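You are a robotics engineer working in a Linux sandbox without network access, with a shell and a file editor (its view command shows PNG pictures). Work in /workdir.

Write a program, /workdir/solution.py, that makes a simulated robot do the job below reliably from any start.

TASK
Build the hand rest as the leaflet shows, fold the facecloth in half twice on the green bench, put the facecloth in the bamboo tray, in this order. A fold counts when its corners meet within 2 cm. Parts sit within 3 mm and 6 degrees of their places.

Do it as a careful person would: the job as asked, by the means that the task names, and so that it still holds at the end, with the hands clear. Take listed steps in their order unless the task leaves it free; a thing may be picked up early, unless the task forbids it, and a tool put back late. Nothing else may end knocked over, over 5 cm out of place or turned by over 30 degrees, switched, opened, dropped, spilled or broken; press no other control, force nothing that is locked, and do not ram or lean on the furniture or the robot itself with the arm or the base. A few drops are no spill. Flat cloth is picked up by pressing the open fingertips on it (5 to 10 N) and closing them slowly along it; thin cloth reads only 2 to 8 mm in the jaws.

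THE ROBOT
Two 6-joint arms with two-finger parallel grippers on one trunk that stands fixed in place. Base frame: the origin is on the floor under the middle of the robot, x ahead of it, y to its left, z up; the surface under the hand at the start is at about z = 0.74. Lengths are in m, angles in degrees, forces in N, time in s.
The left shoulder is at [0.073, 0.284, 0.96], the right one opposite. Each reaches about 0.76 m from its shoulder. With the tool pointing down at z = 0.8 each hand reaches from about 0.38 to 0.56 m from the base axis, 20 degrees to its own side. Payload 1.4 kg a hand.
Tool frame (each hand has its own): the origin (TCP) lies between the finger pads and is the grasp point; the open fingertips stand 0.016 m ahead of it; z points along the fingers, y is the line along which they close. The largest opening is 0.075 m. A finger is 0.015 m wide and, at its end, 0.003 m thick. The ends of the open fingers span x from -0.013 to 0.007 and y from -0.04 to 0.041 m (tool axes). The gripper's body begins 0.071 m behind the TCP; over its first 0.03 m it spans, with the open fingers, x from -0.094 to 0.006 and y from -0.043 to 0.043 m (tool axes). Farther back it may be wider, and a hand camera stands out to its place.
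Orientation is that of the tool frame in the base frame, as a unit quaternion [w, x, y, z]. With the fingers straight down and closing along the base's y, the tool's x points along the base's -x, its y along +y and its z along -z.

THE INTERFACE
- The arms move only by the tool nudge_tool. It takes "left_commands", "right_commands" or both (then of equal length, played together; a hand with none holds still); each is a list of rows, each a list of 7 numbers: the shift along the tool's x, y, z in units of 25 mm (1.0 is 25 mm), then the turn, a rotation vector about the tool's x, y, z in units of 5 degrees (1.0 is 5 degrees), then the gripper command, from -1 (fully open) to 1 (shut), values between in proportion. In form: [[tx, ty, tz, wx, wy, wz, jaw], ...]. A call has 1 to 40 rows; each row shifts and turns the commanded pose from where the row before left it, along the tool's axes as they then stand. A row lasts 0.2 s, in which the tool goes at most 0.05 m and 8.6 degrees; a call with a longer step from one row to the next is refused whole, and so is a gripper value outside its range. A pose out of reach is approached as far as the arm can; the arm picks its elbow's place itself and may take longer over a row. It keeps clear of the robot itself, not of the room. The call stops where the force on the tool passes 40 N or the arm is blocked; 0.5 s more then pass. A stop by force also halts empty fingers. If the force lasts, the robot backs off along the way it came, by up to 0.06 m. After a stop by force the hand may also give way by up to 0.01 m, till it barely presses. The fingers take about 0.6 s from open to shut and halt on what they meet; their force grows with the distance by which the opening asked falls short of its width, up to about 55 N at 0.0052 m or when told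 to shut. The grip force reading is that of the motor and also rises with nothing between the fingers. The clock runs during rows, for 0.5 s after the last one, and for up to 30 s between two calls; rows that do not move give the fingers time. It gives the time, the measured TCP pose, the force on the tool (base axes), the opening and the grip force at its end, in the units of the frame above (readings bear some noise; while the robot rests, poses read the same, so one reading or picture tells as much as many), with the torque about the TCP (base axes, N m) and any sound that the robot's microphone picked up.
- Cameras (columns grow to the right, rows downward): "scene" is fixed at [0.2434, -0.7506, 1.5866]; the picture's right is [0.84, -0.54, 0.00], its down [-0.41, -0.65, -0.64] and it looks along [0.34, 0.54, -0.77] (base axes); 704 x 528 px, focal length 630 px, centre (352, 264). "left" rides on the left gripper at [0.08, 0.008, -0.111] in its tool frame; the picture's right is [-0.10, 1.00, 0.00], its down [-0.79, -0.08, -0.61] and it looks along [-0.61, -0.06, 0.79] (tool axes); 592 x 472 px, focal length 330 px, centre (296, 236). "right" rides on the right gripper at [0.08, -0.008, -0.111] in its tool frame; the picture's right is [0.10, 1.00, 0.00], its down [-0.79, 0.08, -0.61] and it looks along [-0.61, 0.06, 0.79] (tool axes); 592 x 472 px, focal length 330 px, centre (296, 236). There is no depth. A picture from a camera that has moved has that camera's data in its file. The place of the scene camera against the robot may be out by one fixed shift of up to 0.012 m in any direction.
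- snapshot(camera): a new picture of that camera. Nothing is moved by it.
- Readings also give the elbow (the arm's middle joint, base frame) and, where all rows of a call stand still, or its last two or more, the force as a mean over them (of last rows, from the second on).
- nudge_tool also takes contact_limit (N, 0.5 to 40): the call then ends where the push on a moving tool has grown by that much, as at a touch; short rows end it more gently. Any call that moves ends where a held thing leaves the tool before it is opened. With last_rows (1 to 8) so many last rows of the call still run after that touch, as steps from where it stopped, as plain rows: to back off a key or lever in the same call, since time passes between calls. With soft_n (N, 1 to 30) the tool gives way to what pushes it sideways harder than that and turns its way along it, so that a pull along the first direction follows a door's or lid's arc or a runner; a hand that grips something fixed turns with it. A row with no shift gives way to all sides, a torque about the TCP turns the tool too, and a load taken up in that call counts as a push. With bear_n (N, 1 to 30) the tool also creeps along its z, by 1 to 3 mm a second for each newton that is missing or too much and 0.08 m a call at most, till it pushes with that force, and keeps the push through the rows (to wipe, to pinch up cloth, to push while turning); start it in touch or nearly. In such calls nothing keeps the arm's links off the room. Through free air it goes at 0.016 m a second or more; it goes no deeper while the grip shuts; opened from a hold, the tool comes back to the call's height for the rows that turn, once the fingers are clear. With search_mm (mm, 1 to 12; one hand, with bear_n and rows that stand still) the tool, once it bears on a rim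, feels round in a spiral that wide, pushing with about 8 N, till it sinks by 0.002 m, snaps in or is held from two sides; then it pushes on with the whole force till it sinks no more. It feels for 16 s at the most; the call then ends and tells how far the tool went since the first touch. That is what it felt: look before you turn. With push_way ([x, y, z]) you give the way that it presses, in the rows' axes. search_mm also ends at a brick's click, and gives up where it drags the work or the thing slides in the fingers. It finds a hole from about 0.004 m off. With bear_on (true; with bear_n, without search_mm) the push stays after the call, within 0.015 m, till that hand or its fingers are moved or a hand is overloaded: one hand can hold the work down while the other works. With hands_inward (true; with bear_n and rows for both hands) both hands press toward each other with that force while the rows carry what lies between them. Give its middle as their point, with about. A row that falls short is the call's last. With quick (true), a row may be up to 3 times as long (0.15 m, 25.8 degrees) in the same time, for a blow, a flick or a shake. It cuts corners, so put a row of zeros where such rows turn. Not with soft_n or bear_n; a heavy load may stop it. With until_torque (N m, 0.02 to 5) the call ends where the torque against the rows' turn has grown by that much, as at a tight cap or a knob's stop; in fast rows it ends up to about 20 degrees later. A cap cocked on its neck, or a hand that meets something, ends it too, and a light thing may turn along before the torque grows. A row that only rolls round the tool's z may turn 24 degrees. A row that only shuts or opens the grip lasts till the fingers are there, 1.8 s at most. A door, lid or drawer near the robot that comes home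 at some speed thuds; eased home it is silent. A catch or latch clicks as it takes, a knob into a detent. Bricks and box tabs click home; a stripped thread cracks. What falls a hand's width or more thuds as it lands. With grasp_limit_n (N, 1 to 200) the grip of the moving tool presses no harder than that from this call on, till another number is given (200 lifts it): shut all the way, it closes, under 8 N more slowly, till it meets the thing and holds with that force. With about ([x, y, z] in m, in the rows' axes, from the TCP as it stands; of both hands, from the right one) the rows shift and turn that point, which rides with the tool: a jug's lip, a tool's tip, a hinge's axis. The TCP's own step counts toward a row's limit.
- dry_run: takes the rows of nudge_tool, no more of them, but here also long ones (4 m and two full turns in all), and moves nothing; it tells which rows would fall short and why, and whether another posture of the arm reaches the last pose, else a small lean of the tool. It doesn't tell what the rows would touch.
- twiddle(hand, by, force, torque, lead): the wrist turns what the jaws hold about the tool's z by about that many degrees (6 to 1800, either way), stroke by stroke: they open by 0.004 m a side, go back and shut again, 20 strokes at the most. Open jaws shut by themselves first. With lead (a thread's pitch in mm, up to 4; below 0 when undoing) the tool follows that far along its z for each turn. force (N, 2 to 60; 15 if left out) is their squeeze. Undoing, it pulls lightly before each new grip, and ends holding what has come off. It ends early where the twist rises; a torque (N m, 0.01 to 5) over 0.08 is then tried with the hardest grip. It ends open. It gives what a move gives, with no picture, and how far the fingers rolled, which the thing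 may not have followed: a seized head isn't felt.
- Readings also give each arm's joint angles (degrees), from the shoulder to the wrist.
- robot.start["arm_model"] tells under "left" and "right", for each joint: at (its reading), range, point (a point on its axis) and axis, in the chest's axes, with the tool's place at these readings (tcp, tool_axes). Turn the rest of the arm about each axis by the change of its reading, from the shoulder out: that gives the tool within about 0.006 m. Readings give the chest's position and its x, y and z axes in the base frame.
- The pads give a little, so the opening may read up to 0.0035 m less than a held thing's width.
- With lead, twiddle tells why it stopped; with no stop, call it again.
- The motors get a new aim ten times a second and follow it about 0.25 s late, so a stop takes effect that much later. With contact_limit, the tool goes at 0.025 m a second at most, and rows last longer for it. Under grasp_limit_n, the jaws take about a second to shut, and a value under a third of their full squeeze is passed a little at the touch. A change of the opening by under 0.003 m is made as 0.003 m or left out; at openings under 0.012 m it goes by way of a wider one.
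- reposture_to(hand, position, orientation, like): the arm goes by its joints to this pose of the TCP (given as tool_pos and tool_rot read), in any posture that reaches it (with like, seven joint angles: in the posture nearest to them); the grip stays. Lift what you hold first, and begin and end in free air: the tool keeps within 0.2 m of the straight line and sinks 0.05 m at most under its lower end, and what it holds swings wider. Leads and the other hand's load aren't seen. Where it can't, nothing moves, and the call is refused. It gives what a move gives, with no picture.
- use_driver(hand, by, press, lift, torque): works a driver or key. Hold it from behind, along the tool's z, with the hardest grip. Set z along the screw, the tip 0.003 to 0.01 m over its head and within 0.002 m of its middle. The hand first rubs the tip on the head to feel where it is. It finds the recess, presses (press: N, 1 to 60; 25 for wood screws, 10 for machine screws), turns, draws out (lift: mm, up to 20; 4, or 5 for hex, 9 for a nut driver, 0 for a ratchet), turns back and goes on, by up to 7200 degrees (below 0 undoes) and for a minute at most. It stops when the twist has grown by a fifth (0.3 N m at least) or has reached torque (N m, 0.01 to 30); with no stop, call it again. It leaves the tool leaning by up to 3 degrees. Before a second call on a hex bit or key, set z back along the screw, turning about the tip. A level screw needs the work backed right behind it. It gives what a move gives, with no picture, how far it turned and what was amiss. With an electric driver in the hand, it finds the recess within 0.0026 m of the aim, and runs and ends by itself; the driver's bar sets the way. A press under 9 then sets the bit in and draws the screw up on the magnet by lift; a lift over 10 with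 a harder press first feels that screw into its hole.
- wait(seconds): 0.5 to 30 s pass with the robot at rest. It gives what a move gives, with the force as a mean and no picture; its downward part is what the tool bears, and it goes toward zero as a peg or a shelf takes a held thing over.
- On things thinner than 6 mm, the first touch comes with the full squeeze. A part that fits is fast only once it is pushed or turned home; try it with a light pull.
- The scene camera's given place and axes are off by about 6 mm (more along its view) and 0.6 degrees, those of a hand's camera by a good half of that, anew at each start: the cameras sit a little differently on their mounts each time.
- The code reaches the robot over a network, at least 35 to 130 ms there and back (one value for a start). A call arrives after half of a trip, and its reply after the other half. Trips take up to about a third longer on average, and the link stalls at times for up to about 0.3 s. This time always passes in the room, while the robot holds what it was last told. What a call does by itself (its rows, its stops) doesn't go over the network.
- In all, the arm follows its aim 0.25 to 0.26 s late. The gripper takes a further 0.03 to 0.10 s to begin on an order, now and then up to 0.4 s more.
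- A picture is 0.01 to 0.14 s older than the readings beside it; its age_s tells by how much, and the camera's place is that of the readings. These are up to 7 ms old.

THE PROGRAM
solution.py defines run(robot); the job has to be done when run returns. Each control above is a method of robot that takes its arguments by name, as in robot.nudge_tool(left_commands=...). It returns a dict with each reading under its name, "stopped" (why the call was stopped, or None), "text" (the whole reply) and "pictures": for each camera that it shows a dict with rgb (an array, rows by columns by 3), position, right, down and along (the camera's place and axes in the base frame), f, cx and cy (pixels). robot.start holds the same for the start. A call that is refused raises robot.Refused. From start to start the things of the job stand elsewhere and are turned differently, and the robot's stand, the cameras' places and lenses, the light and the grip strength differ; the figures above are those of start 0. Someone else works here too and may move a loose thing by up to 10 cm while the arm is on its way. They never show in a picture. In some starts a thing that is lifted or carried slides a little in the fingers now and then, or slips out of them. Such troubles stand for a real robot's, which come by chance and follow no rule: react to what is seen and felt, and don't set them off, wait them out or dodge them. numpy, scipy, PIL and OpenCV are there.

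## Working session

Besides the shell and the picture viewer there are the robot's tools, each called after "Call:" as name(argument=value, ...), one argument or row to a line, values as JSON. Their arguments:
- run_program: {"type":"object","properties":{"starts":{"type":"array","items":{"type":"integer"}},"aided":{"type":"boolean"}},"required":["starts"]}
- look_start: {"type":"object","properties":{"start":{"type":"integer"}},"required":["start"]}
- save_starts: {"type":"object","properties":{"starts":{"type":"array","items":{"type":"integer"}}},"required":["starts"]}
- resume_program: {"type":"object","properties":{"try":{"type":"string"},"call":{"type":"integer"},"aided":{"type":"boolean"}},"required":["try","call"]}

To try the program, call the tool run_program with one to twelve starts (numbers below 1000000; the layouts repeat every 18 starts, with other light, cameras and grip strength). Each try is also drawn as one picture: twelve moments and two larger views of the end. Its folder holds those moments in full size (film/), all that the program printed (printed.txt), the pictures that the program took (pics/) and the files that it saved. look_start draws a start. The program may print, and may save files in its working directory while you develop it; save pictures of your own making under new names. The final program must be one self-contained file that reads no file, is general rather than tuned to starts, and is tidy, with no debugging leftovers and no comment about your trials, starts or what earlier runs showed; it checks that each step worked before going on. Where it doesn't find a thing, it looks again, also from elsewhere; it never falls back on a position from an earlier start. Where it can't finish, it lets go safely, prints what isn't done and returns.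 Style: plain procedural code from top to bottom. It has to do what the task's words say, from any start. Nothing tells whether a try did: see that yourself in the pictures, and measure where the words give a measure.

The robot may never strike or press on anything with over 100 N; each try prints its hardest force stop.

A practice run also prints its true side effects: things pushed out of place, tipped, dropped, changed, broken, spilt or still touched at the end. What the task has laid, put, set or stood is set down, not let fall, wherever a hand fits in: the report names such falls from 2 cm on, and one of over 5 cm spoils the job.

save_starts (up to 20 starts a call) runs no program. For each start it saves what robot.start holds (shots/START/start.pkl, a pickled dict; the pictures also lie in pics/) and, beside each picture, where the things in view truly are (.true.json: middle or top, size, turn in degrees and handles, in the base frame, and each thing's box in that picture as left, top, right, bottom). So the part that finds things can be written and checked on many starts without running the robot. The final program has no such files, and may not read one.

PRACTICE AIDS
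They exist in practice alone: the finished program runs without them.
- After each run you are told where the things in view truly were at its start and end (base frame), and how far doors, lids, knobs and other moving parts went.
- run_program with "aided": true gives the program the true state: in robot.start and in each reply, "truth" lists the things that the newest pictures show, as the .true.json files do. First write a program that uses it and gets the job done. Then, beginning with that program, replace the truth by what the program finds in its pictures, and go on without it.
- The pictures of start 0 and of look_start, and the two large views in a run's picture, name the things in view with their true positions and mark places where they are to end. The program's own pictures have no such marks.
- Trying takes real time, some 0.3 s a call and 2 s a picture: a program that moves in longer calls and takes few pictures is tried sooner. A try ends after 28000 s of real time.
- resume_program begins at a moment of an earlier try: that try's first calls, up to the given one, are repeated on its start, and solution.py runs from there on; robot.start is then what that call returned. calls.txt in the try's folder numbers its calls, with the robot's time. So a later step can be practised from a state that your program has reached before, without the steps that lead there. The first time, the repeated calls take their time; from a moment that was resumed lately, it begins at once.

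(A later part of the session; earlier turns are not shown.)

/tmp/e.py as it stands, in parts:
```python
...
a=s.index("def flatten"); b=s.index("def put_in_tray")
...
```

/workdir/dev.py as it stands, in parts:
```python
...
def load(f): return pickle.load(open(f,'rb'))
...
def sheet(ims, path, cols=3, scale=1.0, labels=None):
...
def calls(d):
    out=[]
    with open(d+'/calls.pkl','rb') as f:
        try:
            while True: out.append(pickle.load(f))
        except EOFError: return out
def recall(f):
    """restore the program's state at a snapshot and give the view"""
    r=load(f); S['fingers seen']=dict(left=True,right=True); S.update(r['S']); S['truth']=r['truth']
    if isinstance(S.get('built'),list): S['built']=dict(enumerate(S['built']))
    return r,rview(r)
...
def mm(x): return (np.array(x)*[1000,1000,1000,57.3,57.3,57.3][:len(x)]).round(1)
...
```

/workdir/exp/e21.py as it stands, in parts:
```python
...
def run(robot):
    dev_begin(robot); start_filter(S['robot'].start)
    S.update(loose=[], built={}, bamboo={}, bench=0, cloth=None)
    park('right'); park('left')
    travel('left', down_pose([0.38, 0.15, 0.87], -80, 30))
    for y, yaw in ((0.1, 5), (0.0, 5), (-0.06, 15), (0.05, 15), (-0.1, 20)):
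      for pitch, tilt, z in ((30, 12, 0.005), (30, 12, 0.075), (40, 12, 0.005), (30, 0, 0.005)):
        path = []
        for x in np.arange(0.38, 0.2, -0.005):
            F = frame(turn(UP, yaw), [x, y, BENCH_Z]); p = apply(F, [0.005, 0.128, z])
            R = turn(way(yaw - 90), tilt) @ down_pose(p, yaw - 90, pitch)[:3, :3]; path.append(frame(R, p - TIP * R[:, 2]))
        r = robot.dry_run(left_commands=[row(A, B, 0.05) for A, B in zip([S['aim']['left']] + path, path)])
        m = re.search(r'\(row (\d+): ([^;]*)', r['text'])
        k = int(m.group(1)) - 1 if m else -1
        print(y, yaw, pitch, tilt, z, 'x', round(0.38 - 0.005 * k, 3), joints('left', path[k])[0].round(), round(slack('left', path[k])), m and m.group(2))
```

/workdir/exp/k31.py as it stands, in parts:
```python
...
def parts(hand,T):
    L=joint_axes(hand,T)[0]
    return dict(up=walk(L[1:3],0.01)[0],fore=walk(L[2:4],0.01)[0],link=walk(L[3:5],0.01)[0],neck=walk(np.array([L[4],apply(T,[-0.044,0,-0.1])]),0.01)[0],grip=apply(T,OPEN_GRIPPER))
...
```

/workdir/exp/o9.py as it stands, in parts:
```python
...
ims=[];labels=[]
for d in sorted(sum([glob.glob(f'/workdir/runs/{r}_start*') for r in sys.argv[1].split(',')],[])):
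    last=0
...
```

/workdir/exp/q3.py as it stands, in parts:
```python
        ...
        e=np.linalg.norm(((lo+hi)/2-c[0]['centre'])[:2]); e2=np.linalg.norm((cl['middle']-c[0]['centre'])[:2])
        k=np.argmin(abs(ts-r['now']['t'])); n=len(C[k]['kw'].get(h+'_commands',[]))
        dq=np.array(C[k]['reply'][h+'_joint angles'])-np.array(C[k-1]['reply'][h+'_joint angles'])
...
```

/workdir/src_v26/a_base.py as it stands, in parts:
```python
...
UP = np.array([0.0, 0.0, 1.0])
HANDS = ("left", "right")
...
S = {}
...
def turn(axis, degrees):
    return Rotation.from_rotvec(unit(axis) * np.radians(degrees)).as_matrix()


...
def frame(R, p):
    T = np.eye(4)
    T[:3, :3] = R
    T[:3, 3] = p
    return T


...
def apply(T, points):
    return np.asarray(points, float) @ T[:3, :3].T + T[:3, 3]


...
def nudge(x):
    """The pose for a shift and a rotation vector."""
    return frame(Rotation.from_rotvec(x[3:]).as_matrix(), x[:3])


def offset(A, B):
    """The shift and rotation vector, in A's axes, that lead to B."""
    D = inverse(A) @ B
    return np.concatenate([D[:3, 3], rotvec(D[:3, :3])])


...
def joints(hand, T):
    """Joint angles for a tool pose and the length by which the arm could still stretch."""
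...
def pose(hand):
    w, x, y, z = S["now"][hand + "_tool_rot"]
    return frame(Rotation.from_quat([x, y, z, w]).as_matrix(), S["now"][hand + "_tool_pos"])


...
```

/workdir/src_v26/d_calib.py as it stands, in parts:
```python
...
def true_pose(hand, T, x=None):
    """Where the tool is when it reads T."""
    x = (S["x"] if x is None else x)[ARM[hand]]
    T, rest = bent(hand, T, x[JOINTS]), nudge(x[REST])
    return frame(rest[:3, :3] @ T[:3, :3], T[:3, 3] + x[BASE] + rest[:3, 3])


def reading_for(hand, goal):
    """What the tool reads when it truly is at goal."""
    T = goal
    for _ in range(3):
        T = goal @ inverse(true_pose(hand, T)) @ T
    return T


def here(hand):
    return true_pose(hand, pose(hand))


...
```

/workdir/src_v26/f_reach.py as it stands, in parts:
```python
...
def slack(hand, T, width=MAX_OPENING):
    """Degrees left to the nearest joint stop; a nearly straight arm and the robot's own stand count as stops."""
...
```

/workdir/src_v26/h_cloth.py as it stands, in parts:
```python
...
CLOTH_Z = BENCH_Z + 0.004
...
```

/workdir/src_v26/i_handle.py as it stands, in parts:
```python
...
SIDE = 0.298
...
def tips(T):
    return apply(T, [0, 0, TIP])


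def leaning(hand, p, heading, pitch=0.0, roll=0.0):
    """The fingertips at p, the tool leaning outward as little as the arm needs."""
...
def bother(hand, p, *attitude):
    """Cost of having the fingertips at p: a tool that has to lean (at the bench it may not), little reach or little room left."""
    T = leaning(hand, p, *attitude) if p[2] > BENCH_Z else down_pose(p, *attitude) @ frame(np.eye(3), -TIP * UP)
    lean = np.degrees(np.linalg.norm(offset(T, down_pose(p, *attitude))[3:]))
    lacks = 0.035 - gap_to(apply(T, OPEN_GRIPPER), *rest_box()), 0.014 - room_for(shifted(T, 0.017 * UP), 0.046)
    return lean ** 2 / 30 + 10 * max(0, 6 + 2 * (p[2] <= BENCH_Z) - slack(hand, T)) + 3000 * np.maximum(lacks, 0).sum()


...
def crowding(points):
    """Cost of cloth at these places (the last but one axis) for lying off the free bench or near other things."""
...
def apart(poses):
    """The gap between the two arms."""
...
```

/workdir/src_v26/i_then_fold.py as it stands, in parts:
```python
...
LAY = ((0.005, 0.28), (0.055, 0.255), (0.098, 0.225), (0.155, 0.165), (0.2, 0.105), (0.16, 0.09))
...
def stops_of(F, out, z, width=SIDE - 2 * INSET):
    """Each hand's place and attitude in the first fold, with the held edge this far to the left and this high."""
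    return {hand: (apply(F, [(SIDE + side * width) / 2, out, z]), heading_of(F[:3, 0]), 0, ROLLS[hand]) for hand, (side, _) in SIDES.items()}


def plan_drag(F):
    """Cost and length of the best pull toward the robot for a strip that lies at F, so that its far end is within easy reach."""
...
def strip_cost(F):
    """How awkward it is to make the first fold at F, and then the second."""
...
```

```bash
cd /workdir && grep -n "strip\|room\|marks\|cut short\|MOVED\|STEERED\|miss\|TRUTH hang\|TRUTH laid\|TRUTH folded" runs/040_start137/log.txt | cut -c1-170 | sed -n 1,70p; grep -h "strip \[" runs/040_start*/log.txt | cut -c10-60 | sort | uniq -c | sort -k2 | awk '{print}' | cut -c1-70 | head -40
```

```text
122:[ 227.2]   cut short: ['joint 4 at its end (1 is at the shoulder']
132:[ 252.8]   cut short: ['joint 4 at its end (1 is at the shoulder']
162:[ 314.0]   room 6 9
163:[ 314.0]   room 6 16
164:[ 314.0]   room 3 12
191:[ 412.0] strip [30 17  1] 286 [126.575   0.15 ]
200:[ 446.8]   room 6 12
201:[ 446.8]   room 6 12
202:[ 446.8]   room 6 12
203:[ 453.6] TRUTH hang open 0.12 top 1.066 [[568, 199, 1066], [311, 158, 1050], [299, 181, 762], [593, 202, 771]] sides [261, 289, 295, 296] 
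204:[ 458.6] TRUTH laid open 0.68 top 0.848 [[554, 371, 848], [290, 330, 823], [300, 184, 744], [594, 214, 745]] sides [268, 166, 296, 192] 
205:[ 458.6]   marks {'l': ([12.0, -6.0], 0.0024)}
206:[ 461.0]   marks {'l': ([16.0, -7.0], 0.0024), 'r': (None, 0.003)}
207:[ 463.3]   marks {'r': ([1.0, 2.0], 0.003)}
208:[ 465.0]   marks {'r': ([1.0, 2.0], 0.003)}
209:[ 468.0]   cut short: ["the arm can't take that pose from this posture; short by 0.003 m and 0.0 degrees"]
210:[ 468.0]   miss [([24.4, 2.0, 16.2], 0.0024), ([-14.7, -3.4, -4.1], 0.0033)]
215:[ 488.7] TRUTH folded open 0.53 top 0.756 [[606, 201, 751], [316, 188, 749], [298, 186, 743], [595, 198, 744]] sides [290, 19, 297, 13] 
227:[ 530.2]   room 6 11
228:[ 530.2]   room 3 11
229:[ 530.2]   room 6 15
230:[ 530.2]   room 3 11
231:[ 535.7] TRUTH laid open 0.29 top 0.827 [[515, 165, 751], [391, 209, 813], [388, 209, 805], [506, 165, 744]] sides [145, 9, 140, 11] 
236:[ 542.6]   room 21 13
237:[ 542.6]   room 21 16
238:[ 550.7]   cut short: ["the arm can't take that pose from this posture; short by 0.0 m and 4.0 degrees"]
241:[ 562.9] TRUTH folded open 0.28 top 0.772 [[531, 154, 751], [535, 175, 754], [525, 177, 761], [522, 154, 744]] sides [22, 12, 29, 11] 
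263:[ 625.3]   room 6 16
264:[ 625.3]   room 3 15
274:[ 657.0] strip [30 17  1] 287 [126.575   0.15 ]
283:[ 692.2]   room 6 6
284:[ 692.2]   room 6 7
285:[ 692.2]   room 6 7
286:[ 692.2]   room 3 19
287:[ 699.0] TRUTH hang open 0.13 top 1.064 [[626, 200, 783], [562, 204, 1064], [314, 145, 1021], [343, 144, 745]] sides [288, 259, 278, 291] 
288:[ 704.0]   room 21 -27
289:[ 704.0]   room 21 -8
290:[ 712.4]   cut short: ["the arm can't take that pose from this posture; short by 0.0 m and 4.0 degrees"]
293:[ 725.4] TRUTH folded open 0.7 top 0.765 [[633, 241, 743], [568, 290, 748], [282, 288, 743], [357, 149, 749]] sides [82, 286, 158, 291] 
323:[ 781.2]   room 12 17
324:[ 781.2]   room 9 9
325:[ 781.2]   room 9 16
326:[ 781.2]   room 6 14
327:[ 781.2]   room 3 12
400:[ 982.1] strip [30 17  1] 286 [126.575   0.15 ]
409:[1015.5]   room 6 8
410:[1015.5]   room 6 8
411:[1015.5]   room 6 9
412:[1015.5]   room 3 14
413:[1022.1] TRUTH hang open 0.12 top 1.066 [[623, 180, 778], [567, 200, 1066], [311, 148, 1023], [334, 139, 743]] sides [294, 265, 281, 294] 
414:[1027.1] TRUTH laid open 0.73 top 0.85 [[622, 221, 743], [555, 375, 850], [292, 316, 791], [336, 151, 751]] sides [199, 276, 175, 295] 
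415:[1027.1]   marks {'l': ([14.0, -6.0], 0.003)}
416:[1029.5]   marks {'l': ([27.0, -5.0], 0.003), 'r': (None, 0.003)}
417:[1031.7]   marks {'r': ([40.0, -36.0], 0.003)}
418:[1034.0]   marks {'r': ([46.0, -52.0], 0.0033)}
419:[1037.0]   miss [([0.4, 2.2, 1.1], 0.003), ([2.5, 3.3, 1.2], 0.003)]
424:[1057.2] TRUTH folded open 0.53 top 0.761 [[631, 212, 743], [631, 214, 755], [353, 127, 749], [356, 101, 750]] sides [12, 291, 26, 297] 
555:[1411.9] strip [30 17  1] 272 [126.575   0.15 ]
564:[1447.2]   room 3 12
565:[1447.2]   room 3 12
566:[1447.2]   room 3 13
567:[1447.2]   room 3 18
568:[1454.2] TRUTH hang open 0.13 top 1.067 [[635, 185, 780], [572, 200, 1067], [304, 147, 1022], [352, 131, 747]] sides [294, 277, 280, 290] 
569:[1454.2]   room 21 0
570:[1459.2]   room 21 -27
571:[1459.2]   room 21 -15
574:[1481.3] TRUTH folded open 0.74 top 0.766 [[636, 222, 743], [582, 306, 749], [286, 309, 745], [350, 153, 755]] sides [100, 296, 169, 294] 
      1 strip [30 -1  0] 177 [31.92  0.06]
      1 strip [30 -3  1] 159 [32.853  0.06 ]
      1 strip [30 -3  1] 161 [32.853  0.06 ]
      2 strip [30 -3  2] 148 [39.333  0.075]
      2 strip [30 -4  2] 154 [37.52  0.06]
      1 strip [30 11  0] 194 [70.071  0.09 ]
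      2 strip [30 15  1] 235 [106.789   0.12 ]
      2 strip [30 16  1] 251 [116.464   0.12 ]
      1 strip [30 17  1] 272 [126.575   0.15 ]
      2 strip [30 17  1] 286 [126.575   0.15 ]
      1 strip [30 17  1] 287 [126.575   0.15 ]
      2 strip [31 -2  1] 174 [39.333  0.075]
      1 strip [31 -2  1] 175 [39.333  0.075]
      1 strip [31 -2  1] 180 [39.333  0.075]
      1 strip [31 11  1] 226 [88.88  0.12]
      2 strip [32  3  1] 189 [60.08   0.105]
      1 strip [32  9  1] 229 [84.48   0.105]
      3 strip [33  3  1] 206 [65.28   0.105]
      1 strip [33  5  1] 220 [79.333  0.075]
      1 strip [33  6  1] 223 [83.253  0.09 ]
      1 strip [33  9  1] 230 [90.88  0.12]
```

```bash
cd /workdir && rm -f pics/a.png && python3 - <<'EOF'
exec(open('/workdir/dev.py').read())
ims=[];lab=[]
for f in sorted(glob.glob('/workdir/runs/040_start137/snap_*scene*')):
    r=load(f); t=r['now']['t']
    if r['tag'] in('hang','laid') and (440<t<480 or 690<t<715): ims.append(r['pic']['rgb']); lab.append('%s %d'%(r['tag'],t))
sheet(ims[:4],'/workdir/pics/a.png',2,0.9,lab[:4]); print(lab)
EOF
```

```text
['hang 453', 'laid 458', 'hang 699']
```

View /workdir/pics/a.png

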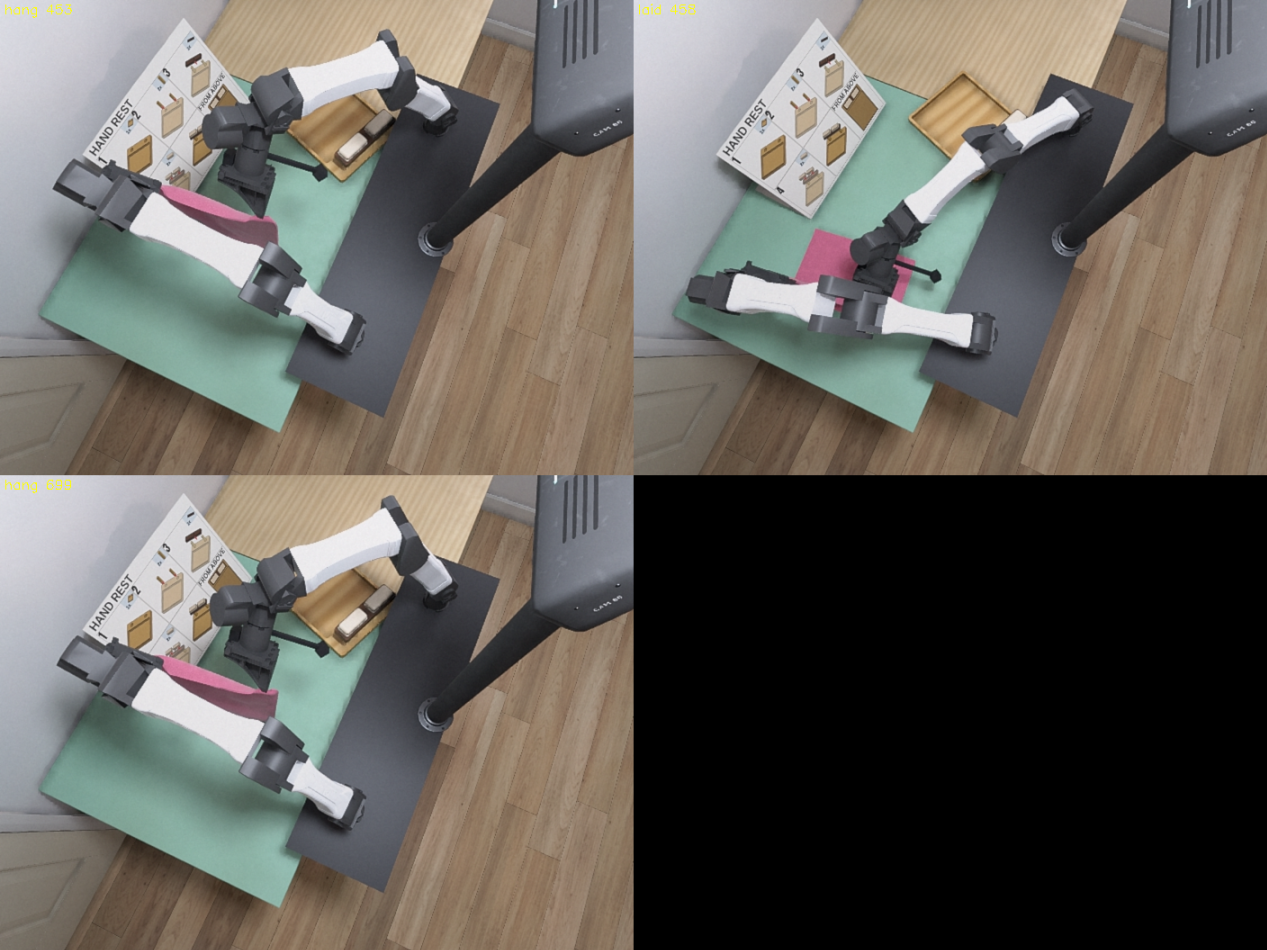

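```bash
cd /workdir && cat > exp/q5.py <<'EOF'
exec(open('/workdir/dev.py').read())
fs=sorted(glob.glob('/workdir/runs/040_start137/snap_*scene_hang*'))
for f in fs[:2]:
    r,v=recall(f); print(r['now']['t'],'tray',S['x'][42:].round(3),{h:(tips(here(h)).round(3),tips(true_pose(h,S['aim'][h])).round(3),round(np.degrees(np.arccos(-here(h)[2,2])))) for h in HANDS})
for x,y,yaw in ((30,17,5),(30,14,5),(30,12,5),(30,10,5),(33,12,5),(33,9,5),(30,14,-5),(30,14,15),(28,16,5)):
    F=frame(turn(UP,yaw),[x/100,y/100,CLOTH_Z]); parts=[round(crowding(apply(F, [(a, b, 0) for a in np.linspace(0, SIDE, 5) for b in (0, 0.2)])))]
    for out,z in ((-0.015, 0.305), (0.195, 0.105), (0.0, 0.01)):
        st=stops_of(F,out,z); parts.append([round(bother(h,*s)) for h,s in st.items()]+[round(1000*apart({h:leaning(h,*s) for h,s in st.items()}))])
    print(x,y,yaw,round(strip_cost(F)),parts,round(2 * bother("left", apply(F, [-0.005, 0.13, -0.005]), yaw - 90, 35, 12)),round(2 * bother("right", apply(F, [0, 0.01, -0.005]), yaw + 90, 30, -12)),np.round(plan_drag(F),2))
F=frame(turn(UP,5),[0.3,0.17,CLOTH_Z])
for out,z in LAY+((0.18,0.105),(0.17,0.11)):
    for dy in (0,0.02):
        st=stops_of(F,out+dy,z); P={h:leaning(h,*s) for h,s in st.items()}
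        print(out,z,dy,round(1000*apart(P)),round(1000*apart({h:reading_for(h,T) for h,T in P.items()})),[round(np.degrees(np.arccos(-T[2,2]))) for T in P.values()],[round(slack(h,T)) for h,T in P.items()],end=' | ')
    print()
EOF
python3 exp/q5.py | cut -c1-260; grep -n "seize" runs/040_start137/log.txt | sed -n 1,22p | cut -c1-70 | paste - -
```

```text
453.6 tray [ 0.32 -0.26  1.17] {'left': (array([0.561, 0.177, 1.047]), array([0.566, 0.176, 1.049]), 41), 'right': (array([0.333, 0.158, 1.047]), array([0.331, 0.159, 1.049]), 41)}
699.0 tray [ 0.32  -0.261  1.171] {'left': (array([0.559, 0.179, 1.04 ]), array([0.564, 0.18 , 1.049]), 40), 'right': (array([0.331, 0.147, 1.016]), array([0.336, 0.158, 1.049]), 40)}
30 17 5 286 [0, [39, 3, 54], [9, 30, 34], [16, 0, 28]] 35 28 [126.58   0.15]
30 14 5 355 [51, [39, 1, 50], [7, 16, 32], [40, 0, 29]] 71 28 [102.18   0.1 ]
30 12 5 416 [82, [39, 1, 48], [5, 11, 34], [55, 0, 29]] 109 28 [87.95  0.1 ]
30 10 5 447 [104, [39, 0, 42], [3, 5, 25], [55, 0, 28]] 135 28 [77.15  0.1 ]
33 12 5 697 [360, [53, 2, 60], [11, 16, 50], [86, 0, 22]] 31 28 [108.72   0.14]
33 9 5 681 [360, [53, 1, 59], [11, 7, 39], [99, 0, 23]] 31 28 [90.88  0.12]
30 14 -5 446 [121, [48, 0, 38], [16, 16, 27], [68, 0, 20]] 69 28 [74.15  0.09]
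30 14 15 486 [0, [26, 5, 56], [1, 16, 35], [0, 0, 38]] 279 28 [126.32   0.14]
28 16 5 319 [0, [30, 1, 42], [3, 19, 15], [35, 0, 34]] 102 28 [99.82  0.12]
0.005 0.28 0 46 53 [40, 39] [11, 12] | 0.005 0.28 0.02 48 48 [39, 41] [12, 9] | 
0.055 0.255 0 42 32 [35, 43] [9, 12] | 0.055 0.255 0.02 33 23 [35, 45] [9, 7] | 
0.098 0.225 0 24 12 [31, 46] [6, 13] | 0.098 0.225 0.02 24 12 [32, 48] [13, 7] | 
0.155 0.165 0 15 7 [27, 52] [10, 12] | 0.155 0.165 0.02 7 -2 [26, 56] [6, 10] | 
0.2 0.105 0 35 25 [24, 60] [13, 9] | 0.2 0.105 0.02 40 31 [24, 68] [7, 10] | 
0.16 0.09 0 34 25 [23, 49] [8, 7] | 0.16 0.09 0.02 42 32 [24, 54] [13, 10] | 
0.18 0.105 0 31 22 [24, 54] [9, 8] | 0.18 0.105 0.02 35 25 [24, 60] [13, 9] | 
0.17 0.11 0 30 20 [24, 53] [9, 10] | 0.17 0.11 0.02 33 23 [24, 58] [13, 12] | 
153:[ 285.1]   seize left 18 [ 2.5 -5. ]	156:[ 302.4]   seize right 21 [12.5  7.5]
175:[ 350.8]   seize left 2 [0. 0.]	178:[ 367.4]   seize right 11 [ 7.5 15. ]
193:[ 418.0]   seize left 7 [-5.  0.]	196:[ 435.4]   seize right 2 [2.5 5. ]
217:[ 497.7]   seize right 31 [2.5 7.5]	220:[ 516.9]   seize left 142 [  7.5 -10. ]
221:[ 520.3]   seize left 103 [ 7.5 -7.5]	251:[ 590.0]   seize left 1 [-4.3  7.4]
256:[ 611.7]   seize right 26 [-9.3 12.4]	276:[ 663.1]   seize left 7 [0. 5.]
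279:[ 682.2]   seize right 6 [0.  2.5]	314:[ 754.3]   seize left 17 [2.5 7.5]
317:[ 771.2]   seize right 21 [-2.5 10. ]	384:[ 919.8]   seize left 3 [0. 5.]
387:[ 936.1]   seize right 6 [-2.5  2.5]	402:[ 987.7]   seize left 7 [-2.5  2.5]
405:[1004.1]   seize right 5 [0.  2.5]	433:[1062.1]   seize left 0 [3.9 4.9]
438:[1088.9]   seize right 3 None	519:[1279.0]   seize left 23 [0. 5.]
```

```bash
cd /workdir && cat > exp/q6.py <<'EOF'
exec(open('/workdir/dev.py').read())
C=calls('/workdir/runs/040_start137')
for c in C:
    r=c['reply']
    if 445<r['t']<459 or 691<r['t']<713 or 1015<r['t']<1028:
        k=c['kw']; S['now']=r
        print(round(r['t'],1),{a[0]:len(b) for a,b in k.items() if 'comm' in a},'R',np.round(r['right_joint angles']).astype(int),r['right_contact_force'],'L',np.round(r['left_joint angles']).astype(int),r['left_contact_force'],'gap',round(1000*apart({h:pose(h) for h in HANDS})),r['stopped'],[l[:260] for l in r['text'].splitlines() if 'row' in l][:2])
print(S['arm']['right']['range'])
for f in sorted(glob.glob('/workdir/runs/040_start137/snap_*scene_hang*')):
    r,v=recall(f); print(joints('right',S['aim']['right'])[0].round(),joints('right',pose('right'))[0].round())
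EOF
python3 exp/q6.py | cut -c1-420
```

```text
445.4 {'r': 1} R [ 69  62   0  60  52  95 -22] [-1.7, -1.9, 4.8] L [-26  22   0 136  20  80  52] [0.6, 0.5, 3.7] gap -3 None []
446.8 {'r': 4} R [ 69  62   0  60  53  95 -23] [0.5, 2.2, 1.0] L [-26  22   0 136  20  80  52] [1.0, -0.6, 3.9] gap -3 None []
453.6 {'l': 30, 'r': 30} R [49 39  0 44 61 66 47] [-4.1, -3.7, -3.2] L [ 3 38  0 42 68 67 11] [-5.2, 0.5, -1.9] gap 47 None []
458.6 {'l': 21, 'r': 21} R [61 70  0 46 13 70 60] [-3.2, -4.9, -0.4] L [-15  60   0  44  71  69 -11] [0.1, -0.5, -0.1] gap 39 None []
692.2 {'r': 5} R [ 65  56   0  71  44  94 -20] [-1.0, -1.5, -0.5] L [-21  20   0 139  19  81  60] [0.4, 0.0, 1.6] gap 4 None []
699.0 {'l': 30, 'r': 30} R [49 33  0 60 51 66 46] [-0.9, -2.7, -2.2] L [ 3 36  0 46 66 68 10] [-2.7, -0.3, -0.5] gap 52 None []
704.0 {'l': 21, 'r': 21} R [60 68  0 56  4 70 60] [-2.7, -3.8, 0.2] L [-15  60   0  44  71  70 -11] [5.6, 1.9, 0.6] gap 66 None []
706.4 {'l': 9, 'r': 9} R [65 70  0 56  5 86 56] [-2.2, -5.1, 3.9] L [-8 69  0 41 69 91 -5] [-5.4, -1.4, 0.4] gap 9 None []
712.4 {'l': 3, 'r': 3} R [65 70  0 56  4 86 56] [0.2, 0.8, 0.6] L [-8 69  0 41 69 91 -5] [-1.0, -0.7, 0.2] gap 6 None ["right hand out of reach, approached as far as the arm can: row 1 (row 1: the arm can't take that pose from this posture; short by 0.0 m and 4.0 degrees)"]
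1015.5 {'r': 5} R [ 64  54   0  74  43  94 -16] [0.3, -1.2, -0.1] L [-18  24   0 134  21  82  59] [-0.4, 0.3, 0.6] gap 9 None []
1022.1 {'l': 29, 'r': 29} R [49 35  0 56 55 66 47] [-3.6, -3.8, -2.2] L [ 3 37  0 45 66 67 10] [-3.2, -0.4, -2.7] gap 50 None []
1027.1 {'l': 21, 'r': 21} R [60 69  0 54  6 69 60] [3.4, 5.1, -2.4] L [-14  60   0  44  71  70 -11] [-5.1, -1.1, -0.2] gap 61 None []
[[-148.  173.]
 [ -88.  118.]
 [   2.  175.]
 [ -88.   88.]
 [   2.  178.]
 [-118.  118.]]
[49. 40. 42. 62. 66. 48.] [49. 39. 44. 61. 65. 47.]
[49. 41. 40. 64. 65. 47.] [49. 33. 60. 51. 66. 46.]
[49. 40. 41. 63. 65. 48.] [49. 35. 56. 54. 66. 47.]
[50. 42. 37. 67. 66. 48.] [49. 36. 53. 58. 66. 46.]
```

```bash
cd /workdir && cat > exp/q6.py <<'EOF'
exec(open('/workdir/dev.py').read())
C=calls('/workdir/runs/040_start137')
for c,n in zip(C,C[1:]):
    r=c['reply']
    if 430<r['t']<459 or 676<r['t']<705:
        k=c['kw']; S['now']=r
        print(round(r['t'],1),{a[0]:len(b) for a,b in k.items() if 'comm' in a},'aim-pose',mm(n['aim']['right'][:3,3]-pose('right')[:3,3]),mm(offset(pose('right'),n['aim']['right']))[3:],r['right_contact_force'],'gap',round(1000*apart({h:pose(h) for h in HANDS})),r['stopped'],[l[:200] for l in r['text'].splitlines() if not l.startswith(('left','right','t:','chest','camera'))][:2])
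EOF
python3 exp/q6.py | cut -c1-330
```

```text
435.4 {'r': 25} aim-pose [-1.   3.   0.6] [-0.1  0.3  0.1] [-0.4, -2.1, 0.4] gap 38 None []
437.3 {'r': 6} aim-pose [-1.6 -0.9 -0.2] [-0.2  0.3  0.3] [-1.6, -3.5, -0.1] gap 8 None []
438.7 {'r': 4} aim-pose [-0.2  0.1  1.2] [-0.2  0.1  0.3] [0.2, 1.2, -0.5] gap 4 None []
440.1 {'r': 4} aim-pose [-1.1 -2.5 -4.7] [-0.4  0.6  0.1] [1.5, 2.3, 0.5] gap 0 None []
441.4 {'r': 3} aim-pose [-0.4 -2.8 -8.8] [-0.4  0.6  0.1] [0.0, -1.3, 5.2] gap 0 None []
442.6 {'r': 3} aim-pose [ -2.7  -5.1 -14.7] [-1.   1.1  0.1] [0.1, 0.6, 4.7] gap 0 None []
444.6 {'r': 7} aim-pose [ -0.2  -6.9 -16.3] [-1.3  1.3  0.1] [-1.7, -1.3, 5.7] gap -3 None []
445.4 {'r': 1} aim-pose [ -0.2  -7.  -16.3] [-1.3  1.3  0.1] [-1.7, -1.9, 4.8] gap -3 None []
446.8 {'r': 4} aim-pose [-1.5 -3.1 -0.9] [-0.6  0.6  0.3] [0.5, 2.2, 1.0] gap -3 None []
453.6 {'l': 30, 'r': 30} aim-pose [-1.2  1.1  1.5] [0.3 0.3 0.5] [-4.1, -3.7, -3.2] gap 47 None []
458.6 {'l': 21, 'r': 21} aim-pose [2.2 0.8 5.9] [-0.2 -0.  -0.1] [-3.2, -4.9, -0.4] gap 39 None []
681.0 {'r': 24} aim-pose [ 7.6 14.6 32.4] [ 0.5 -0.6 -0.4] [-0.2, -0.4, -0.2] gap 48 None []
682.2 {'r': 3} aim-pose [ 8.4 12.8 30.4] [ 0.5 -0.4 -0.3] [-0.7, -2.6, 0.5] gap 42 None []
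683.7 {'r': 4} aim-pose [ 8.2 15.9 31.5] [ 0.7 -0.5 -0.4] [-2.2, -4.2, 1.3] gap 23 None []
685.1 {'r': 4} aim-pose [ 7.4 14.6 30.4] [ 0.8 -0.2 -0.2] [0.0, 0.4, 0.7] gap 15 None []
686.5 {'r': 4} aim-pose [ 8.3 15.4 25.9] [ 0.7 -0.3 -0.2] [-0.9, -1.4, 4.7] gap 11 None []
687.8 {'r': 4} aim-pose [ 6.4 11.6 18.6] [ 0.1  0.4 -0.1] [0.1, -0.4, 6.2] gap 10 None []
689.8 {'r': 7} aim-pose [ 5.3  4.5 16.6] [-0.8  1.9 -0.4] [-1.7, -1.3, 6.1] gap 8 None []
690.6 {'r': 1} aim-pose [ 5.4  4.4 16.6] [-0.8  1.9 -0.4] [-1.9, -0.2, 6.0] gap 8 None []
692.2 {'r': 5} aim-pose [ 8.2 13.7 31.1] [ 0.3 -0.4 -0.2] [-1.0, -1.5, -0.5] gap 4 None []
699.0 {'l': 30, 'r': 30} aim-pose [ 5.1 10.5 32.7] [-0.3  0.6  1. ] [-0.9, -2.7, -2.2] gap 52 None []
704.0 {'l': 21, 'r': 21} aim-pose [ 5.6 14.7 38.8] [-0.4  0.5 -0.2] [-2.7, -3.8, 0.2] gap 66 None []
```

```bash
cd /workdir && cat > exp/q7.py <<'EOF'
# drift between my aim and the robot's command: onsets
exec(open('/workdir/dev.py').read())
for d in sorted(sum([glob.glob(f'/workdir/runs/{r}_start*') for r in sys.argv[1].split(',')],[])):
    C=calls(d)
    for h in HANDS:
        E=[]
        for c,n in zip(C,C[1:]):
            S['now']=c['reply']
            if h+'_tool_pos' not in c['reply']: continue
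            E.append((c,np.linalg.norm(n['aim'][h][:3,3]-pose(h)[:3,3]),np.linalg.norm(c['reply'][h+'_contact_force']),pose(h)[2,3],h+'_commands' in c['kw']))
        free=[(k,e) for k,e in enumerate(E) if e[3]>0.87 and e[4] and e[2]<8]
        on=False
        for j,(k,e) in enumerate(free):
            big=all(x[1][1]>0.018 for x in free[j:j+3])
            if big and not on:
                k0=free[j-1][0] if j else 0
                ev=[(round(x[0]['reply']['t']),str(x[0]['reply']['stopped'])[:60],[l[:150] for l in x[0]['reply']['text'].splitlines() if 'reach' in l][:1]) for x in E[k0:k+1] if x[0]['reply']['stopped'] or 'reach' in x[0]['reply']['text']]
                end=next((x[1][0]['reply']['t'] for x in free[j:] if x[1][1]<0.012),9999)
                print(d[-12:].replace('_start','/')[-7:],h[0],'from',round(E[k0][0]['reply']['t']),'at',round(e[0]['reply']['t']),'till',round(end),'mm',[round(1000*x[1][1]) for x in free[j:j+4]],ev[-2:])
            on=big or (on and e[1]>0.012)
EOF
python3 exp/q7.py 040,039,038 | cut -c1-420
```

```text
038/101 l from 1180 at 1206 till 9999 mm [23] [(1193, 'None', ['left hand out of reach, approached as far as the arm can: row 2 (row 2: the arm is stretched; short by 0.005 m and 0.0 degrees)'])]
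038/101 r from 1180 at 1202 till 9999 mm [31] [(1193, 'None', ['left hand out of reach, approached as far as the arm can: row 2 (row 2: the arm is stretched; short by 0.005 m and 0.0 degrees)'])]
038/105 r from 714 at 736 till 9999 mm [19] [(726, 'None', ['left hand out of reach, approached as far as the arm can: row 5 (row 5: the arm is stretched; short by 0.005 m and 0.0 degrees)'])]
/038/92 l from 309 at 335 till 782 mm [26, 31, 37, 31] [(322, 'None', ['left hand out of reach, approached as far as the arm can: row 2 (row 2: the arm is stretched; short by 0.004 m and 0.0 degrees)'])]
/038/92 l from 782 at 809 till 9999 mm [22, 27] []
039/120 l from 329 at 355 till 9999 mm [24, 31, 37, 27] [(342, 'None', ['left hand out of reach, approached as far as the arm can: row 2 (row 2: the arm is stretched; short by 0.008 m and 0.0 degrees)'])]
039/121 l from 1041 at 1067 till 9999 mm [18, 20] [(1054, 'None', ['left hand out of reach, approached as far as the arm can: row 2 (row 2: the arm is stretched; short by 0.004 m and 0.0 degrees)'])]
039/122 l from 666 at 692 till 840 mm [28, 23, 34, 22] [(680, 'None', ['left hand out of reach, approached as far as the arm can: row 4 (row 4: the arm is stretched; short by 0.004 m and 0.0 degrees)'])]
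040/130 l from 422 at 450 till 505 mm [18, 22, 21, 0] [(437, 'None', ["left hand out of reach, approached as far as the arm can: row 3 (row 3: the arm can't take that pose from this posture; short by 0.004 m and 0.0 degre"])]
040/136 l from 475 at 502 till 752 mm [25, 31, 23, 26] [(489, 'None', ['left hand out of reach, approached as far as the arm can: row 2 (row 2: the arm is stretched; short by 0.007 m and 0.0 degrees)'])]
040/137 l from 454 at 481 till 563 mm [29, 44, 45, 6] [(468, 'None', ["left hand out of reach, approached as far as the arm can: row 2 (row 2: the arm can't take that pose from this posture; short by 0.003 m and 0.0 degre"])]
040/137 r from 454 at 476 till 9999 mm [35, 30, 37, 30] [(468, 'None', ["left hand out of reach, approached as far as the arm can: row 2 (row 2: the arm can't take that pose from this posture; short by 0.003 m and 0.0 degre"])]
040/138 l from 1215 at 1217 till 1457 mm [23, 18, 19, 12] []
```

```bash
cd /workdir && cat > exp/q8.py <<'EOF'
exec(open('/workdir/dev.py').read())
import re
def after(A,rows,n):
    for r in rows[:n]: A=A@nudge(np.r_[np.array(r[:3])*0.025,np.radians(np.array(r[3:6])*5)])
    return A
for d in sorted(sum([glob.glob(f'/workdir/runs/{r}_start*') for r in sys.argv[1].split(',')],[])):
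    C=calls(d)
    for k,c in enumerate(C):
        r=c['reply']
        if 'out of reach' in r['text'] and k+12<len(C):
            S['now']=r; L=[l for l in r['text'].splitlines() if 'reach' in l][0]; n=int(re.search(r'row (\d+)',L)[1])
            out=[]
            for h in HANDS:
                rows=c['kw'].get(h+'_commands')
                if rows:
                    out.append('%s n=%d pose-row%s pose-end%s'%(h[0],len(rows),mm(pose(h)[:3,3]-after(c['aim'][h],rows,n)[:3,3]).round().astype(int).tolist(),mm(pose(h)[:3,3]-after(c['aim'][h],rows,99)[:3,3]).round().astype(int).tolist()))
            print(d[-12:].replace('_start','/')[-7:],round(r['t']),'dt',round(r['t']-C[k-1]['reply']['t'],1),L[0],L[53:170],*out)
EOF
python3 exp/q8.py 040 | cut -c1-300; python3 - <<'EOF'
exec(open('/workdir/dev.py').read())
for c in calls('/workdir/runs/040_start137'):
    if abs(c['reply']['t']-468)<0.3: print(c['reply']['text'][:1500]); print({k:(v if k!='text' else '') for k,v in c['reply'].items()}.keys())
EOF
```

```text
040/127 339 dt 5.3 r  can: row 22 (row 22: the arm is stretched; short by 0.025 m and 2.0 degrees) l n=27 pose-row[-2, 3, -1] pose-end[-31, 8, 32] r n=27 pose-row[-14, -6, 24] pose-end[-61, -26, 74]
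040/127 340 dt 1.3 r  can: row 3 (row 3: the arm is stretched; short by 0.011 m and 1.0 degrees) l n=7 pose-row[-1, 1, 0] pose-end[-19, 6, 18] r n=7 pose-row[-10, -9, 2] pose-end[-41, -15, 46]
040/127 584 dt 5.0 r  can: row 21 (row 21: the arm can't take that pose from this posture; short by 0.011 m and 1.0 degrees) l n=27 pose-row[2, -3, 1] pose-end[-37, 4, 43] r n=27 pose-row[-11, -2, -2] pose-end[-73, -30, 60]
040/127 586 dt 1.4 r  can: row 3 (row 3: the arm is stretched; short by 0.023 m and 3.0 degrees) l n=7 pose-row[-2, 3, -1] pose-end[-24, 5, 24] r n=7 pose-row[-12, -10, 16] pose-end[-50, -17, 50]
040/127 1007 dt 6.5 l can: row 28 (row 28: joint 4 at its end (1 is at the shoulder); short by 0.006 m and 6.0 degrees) l n=31 pose-row[-2, 4, -4] pose-end[-9, 12, -7]
040/127 1017 dt 6.5 r  can: row 29 (row 29: the arm would meet the robot's body; short by 0.01 m and 1.0 degrees) r n=30 pose-row[8, -14, -11] pose-end[23, -23, -8]
040/127 1017 dt 0.8 r  can: row 1 (row 1: the arm would meet the robot's body; short by 0.006 m and 1.0 degrees) r n=3 pose-row[5, -3, -2] pose-end[23, -21, -8]
040/127 1018 dt 0.8 r  can: row 1 (row 1: the arm would meet the robot's body; short by 0.006 m and 1.0 degrees) r n=3 pose-row[5, -4, -2] pose-end[23, -20, -8]
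040/127 1037 dt 6.7 l can: row 29 (row 29: joint 4 at its end (1 is at the shoulder); short by 0.005 m and 6.0 degrees) l n=32 pose-row[-2, 4, -4] pose-end[-8, 12, -7]
040/127 1209 dt 5.0 r  can: row 21 (row 21: the arm can't take that pose from this posture; short by 0.012 m and 1.0 degrees) l n=27 pose-row[-3, 0, 0] pose-end[-42, 8, 43] r n=27 pose-row[-13, 3, 11] pose-end[-77, -27, 74]
040/127 1210 dt 0.8 r  can: row 1 (row 1: the arm can't take that pose from this posture; short by 0.008 m and 1.0 degrees) l n=7 pose-row[0, 1, 0] pose-end[-39, 8, 40] r n=7 pose-row[-7, -8, -13] pose-end[-74, -24, 55]
040/130 437 dt 1.2 l can: row 3 (row 3: the arm can't take that pose from this posture; short by 0.004 m and 0.0 degrees) l n=3 pose-row[-18, 2, -2] pose-end[-18, 2, -2] r n=3 pose-row[22, 8, 4] pose-end[22, 8, 4]
040/130 505 dt 1.1 r  can: row 2 (row 2: joint 4 at its end (1 is at the shoulder); short by 0.008 m and 2.0 degrees) l n=25 pose-row[-4, -6, -19] pose-end[-312, 37, 249] r n=25 pose-row[-8, 1, 10] pose-end[-308, 48, 287]
040/131 593 dt 1.5 l can: row 4 (row 4: the arm is stretched; short by 0.005 m and 0.0 degrees) l n=5 pose-row[-32, -2, -11] pose-end[-34, -1, -10] r n=5 pose-row[22, 6, 6] pose-end[23, 8, 8]
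040/131 594 dt 1.0 l can: row 2 (row 2: the arm is stretched; short by 0.007 m and 0.0 degrees) l n=5 pose-row[8, -3, 16] pose-end[-7, -3, 13] r n=5 pose-row[0, -2, -2] pose-end[9, 2, 2]
040/136 489 dt 1.0 l can: row 2 (row 2: the arm is stretched; short by 0.007 m and 0.0 degrees) l n=4 pose-row[-27, -2, -14] pose-end[-33, -3, -17] r n=4 pose-row[29, 4, 0] pose-end[34, 5, -1]
040/137 227 dt 5.8 l can: row 24 (row 24: joint 4 at its end (1 is at the shoulder); short by 0.007 m and 6.0 degrees) l n=31 pose-row[-2, 4, -9] pose-end[-15, 33, -18]
040/137 228 dt 1.2 l can: row 3 (row 3: joint 4 at its end (1 is at the shoulder); short by 0.006 m and 5.0 degrees) l n=10 pose-row[0, 6, -4] pose-end[-12, 27, -17]
040/137 229 dt 1.0 l can: row 2 (row 2: joint 4 at its end (1 is at the shoulder); short by 0.003 m and 3.0 degrees) l n=8 pose-row[0, 2, -3] pose-end[-9, 23, -16]
040/137 253 dt 5.1 l can: row 21 (row 21: joint 4 at its end (1 is at the shoulder); short by 0.008 m and 6.0 degrees) l n=32 pose-row[-1, 7, -3] pose-end[-24, 54, -15]
040/137 254 dt 1.2 l can: row 3 (row 3: joint 4 at its end (1 is at the shoulder); short by 0.006 m and 6.0 degrees) l n=13 pose-row[-1, 6, -3] pose-end[-23, 44, -15]
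040/137 255 dt 1.2 l can: row 3 (row 3: joint 4 at its end (1 is at the shoulder); short by 0.006 m and 5.0 degrees) l n=12 pose-row[0, 5, -2] pose-end[-20, 37, -15]
040/137 468 dt 1.1 l can: row 2 (row 2: the arm can't take that pose from this posture; short by 0.003 m and 0.0 degrees) l n=5 pose-row[-45, -5, -18] pose-end[-56, -6, -20] r n=5 pose-row[32, 6, 6] pose-end[41, 9, 9]
040/137 551 dt 6.0 r  can: row 1 (row 1: the arm can't take that pose from this posture; short by 0.0 m and 4.0 degrees) l n=3 pose-row[35, 0, 6] pose-end[35, 0, 6] r n=3 pose-row[-24, 17, 16] pose-end[-24, 17, 16]
040/137 712 dt 6.0 r  can: row 1 (row 1: the arm can't take that pose from this posture; short by 0.0 m and 4.0 degrees) l n=3 pose-row[0, 2, 1] pose-end[0, 2, 1] r n=3 pose-row[-1, 2, -4] pose-end[-1, 2, -4]
040/138 463 dt 1.0 l can: row 2 (row 2: the arm is stretched; short by 0.005 m and 0.0 degrees) l n=5 pose-row[-13, 2, -6] pose-end[-22, 2, -19] r n=5 pose-row[25, 7, 3] pose-end[32, 10, 5]
040/138 923 dt 5.1 r  can: row 22 (row 22: joint 4 at its end (1 is at the shoulder); short by 0.005 m and 5.0 degrees) l n=31 pose-row[-6, -2, -6] pose-end[-101, 121, 2] r n=31 pose-row[-4, 0, -2] pose-end[-28, -14, 0]
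040/138 1194 dt 1.2 l can: row 2 (row 2: the arm is stretched; short by 0.008 m and 0.0 degrees) l n=6 pose-row[-16, -8, -7] pose-end[-32, -9, -22] r n=6 pose-row[23, 6, 2] pose-end[31, 8, 5]
t: 468.0
left_tool_pos: [0.5738, 0.2332, 0.7617]
left_tool_rot: [0.041, -0.031, 0.98, -0.193]
left_contact_force: [-1.4, -0.1, -0.5]
left_ft_torque: [-0.07, 0.15, -0.06]
left_opening: 0.0024
left_finger_force: 60.2
left_joint angles: [0.1, 84.6, 0.0, 17.5, 72.1, 68.0, 4.9]
left_elbow: [0.3432, 0.2991, 0.9848]
left hand out of reach, approached as far as the arm can: row 2 (row 2: the arm can't take that pose from this posture; short by 0.003 m and 0.0 degrees)
right_tool_pos: [0.3359, 0.2118, 0.785]
right_tool_rot: [0.047, -0.055, 0.953, 0.295]
right_contact_force: [5.5, 1.1, -0.4]
right_ft_torque: [0.05, -0.08, -0.08]
right_opening: 0.0033
right_finger_force: 8.8
right_joint angles: [53.6, 61.3, 0.0, 64.8, 23.0, 73.1, 51.7]
right_elbow: [0.2089, -0.097, 1.0871]
left joints allow a turn about the tool's z of: [20.0, -30.0]
right joints allow a turn about the tool's z of: [60.0, -60.0]
chest position: [-0.0001, -0.0001, 0.96]
chest axes: [[1.0, 0.0, 0.0], [0.0, 1.0, 0.0], [0.0, 0.0, 1.0]]
dict_keys(['stopped', 'text', 't', 'left_tool_pos', 'left_tool_rot', 'left_contact_force', 'left_ft_torque', 'left_opening', 'left_finger_force', 'left_joint angles', 'left_elbow', 'left hand out of reach, approached as far as the arm can', 'right_tool_pos', 'right_tool_rot', 'right_contact_force', 'right_ft_torque', 'right_opening', 'right_finger_force', 'right_joint angles', 'right_elbow', "left joints allow a turn about the tool's z of", "right joints allow a turn about the tool's z of", 'chest position', 'chest axes'])
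```

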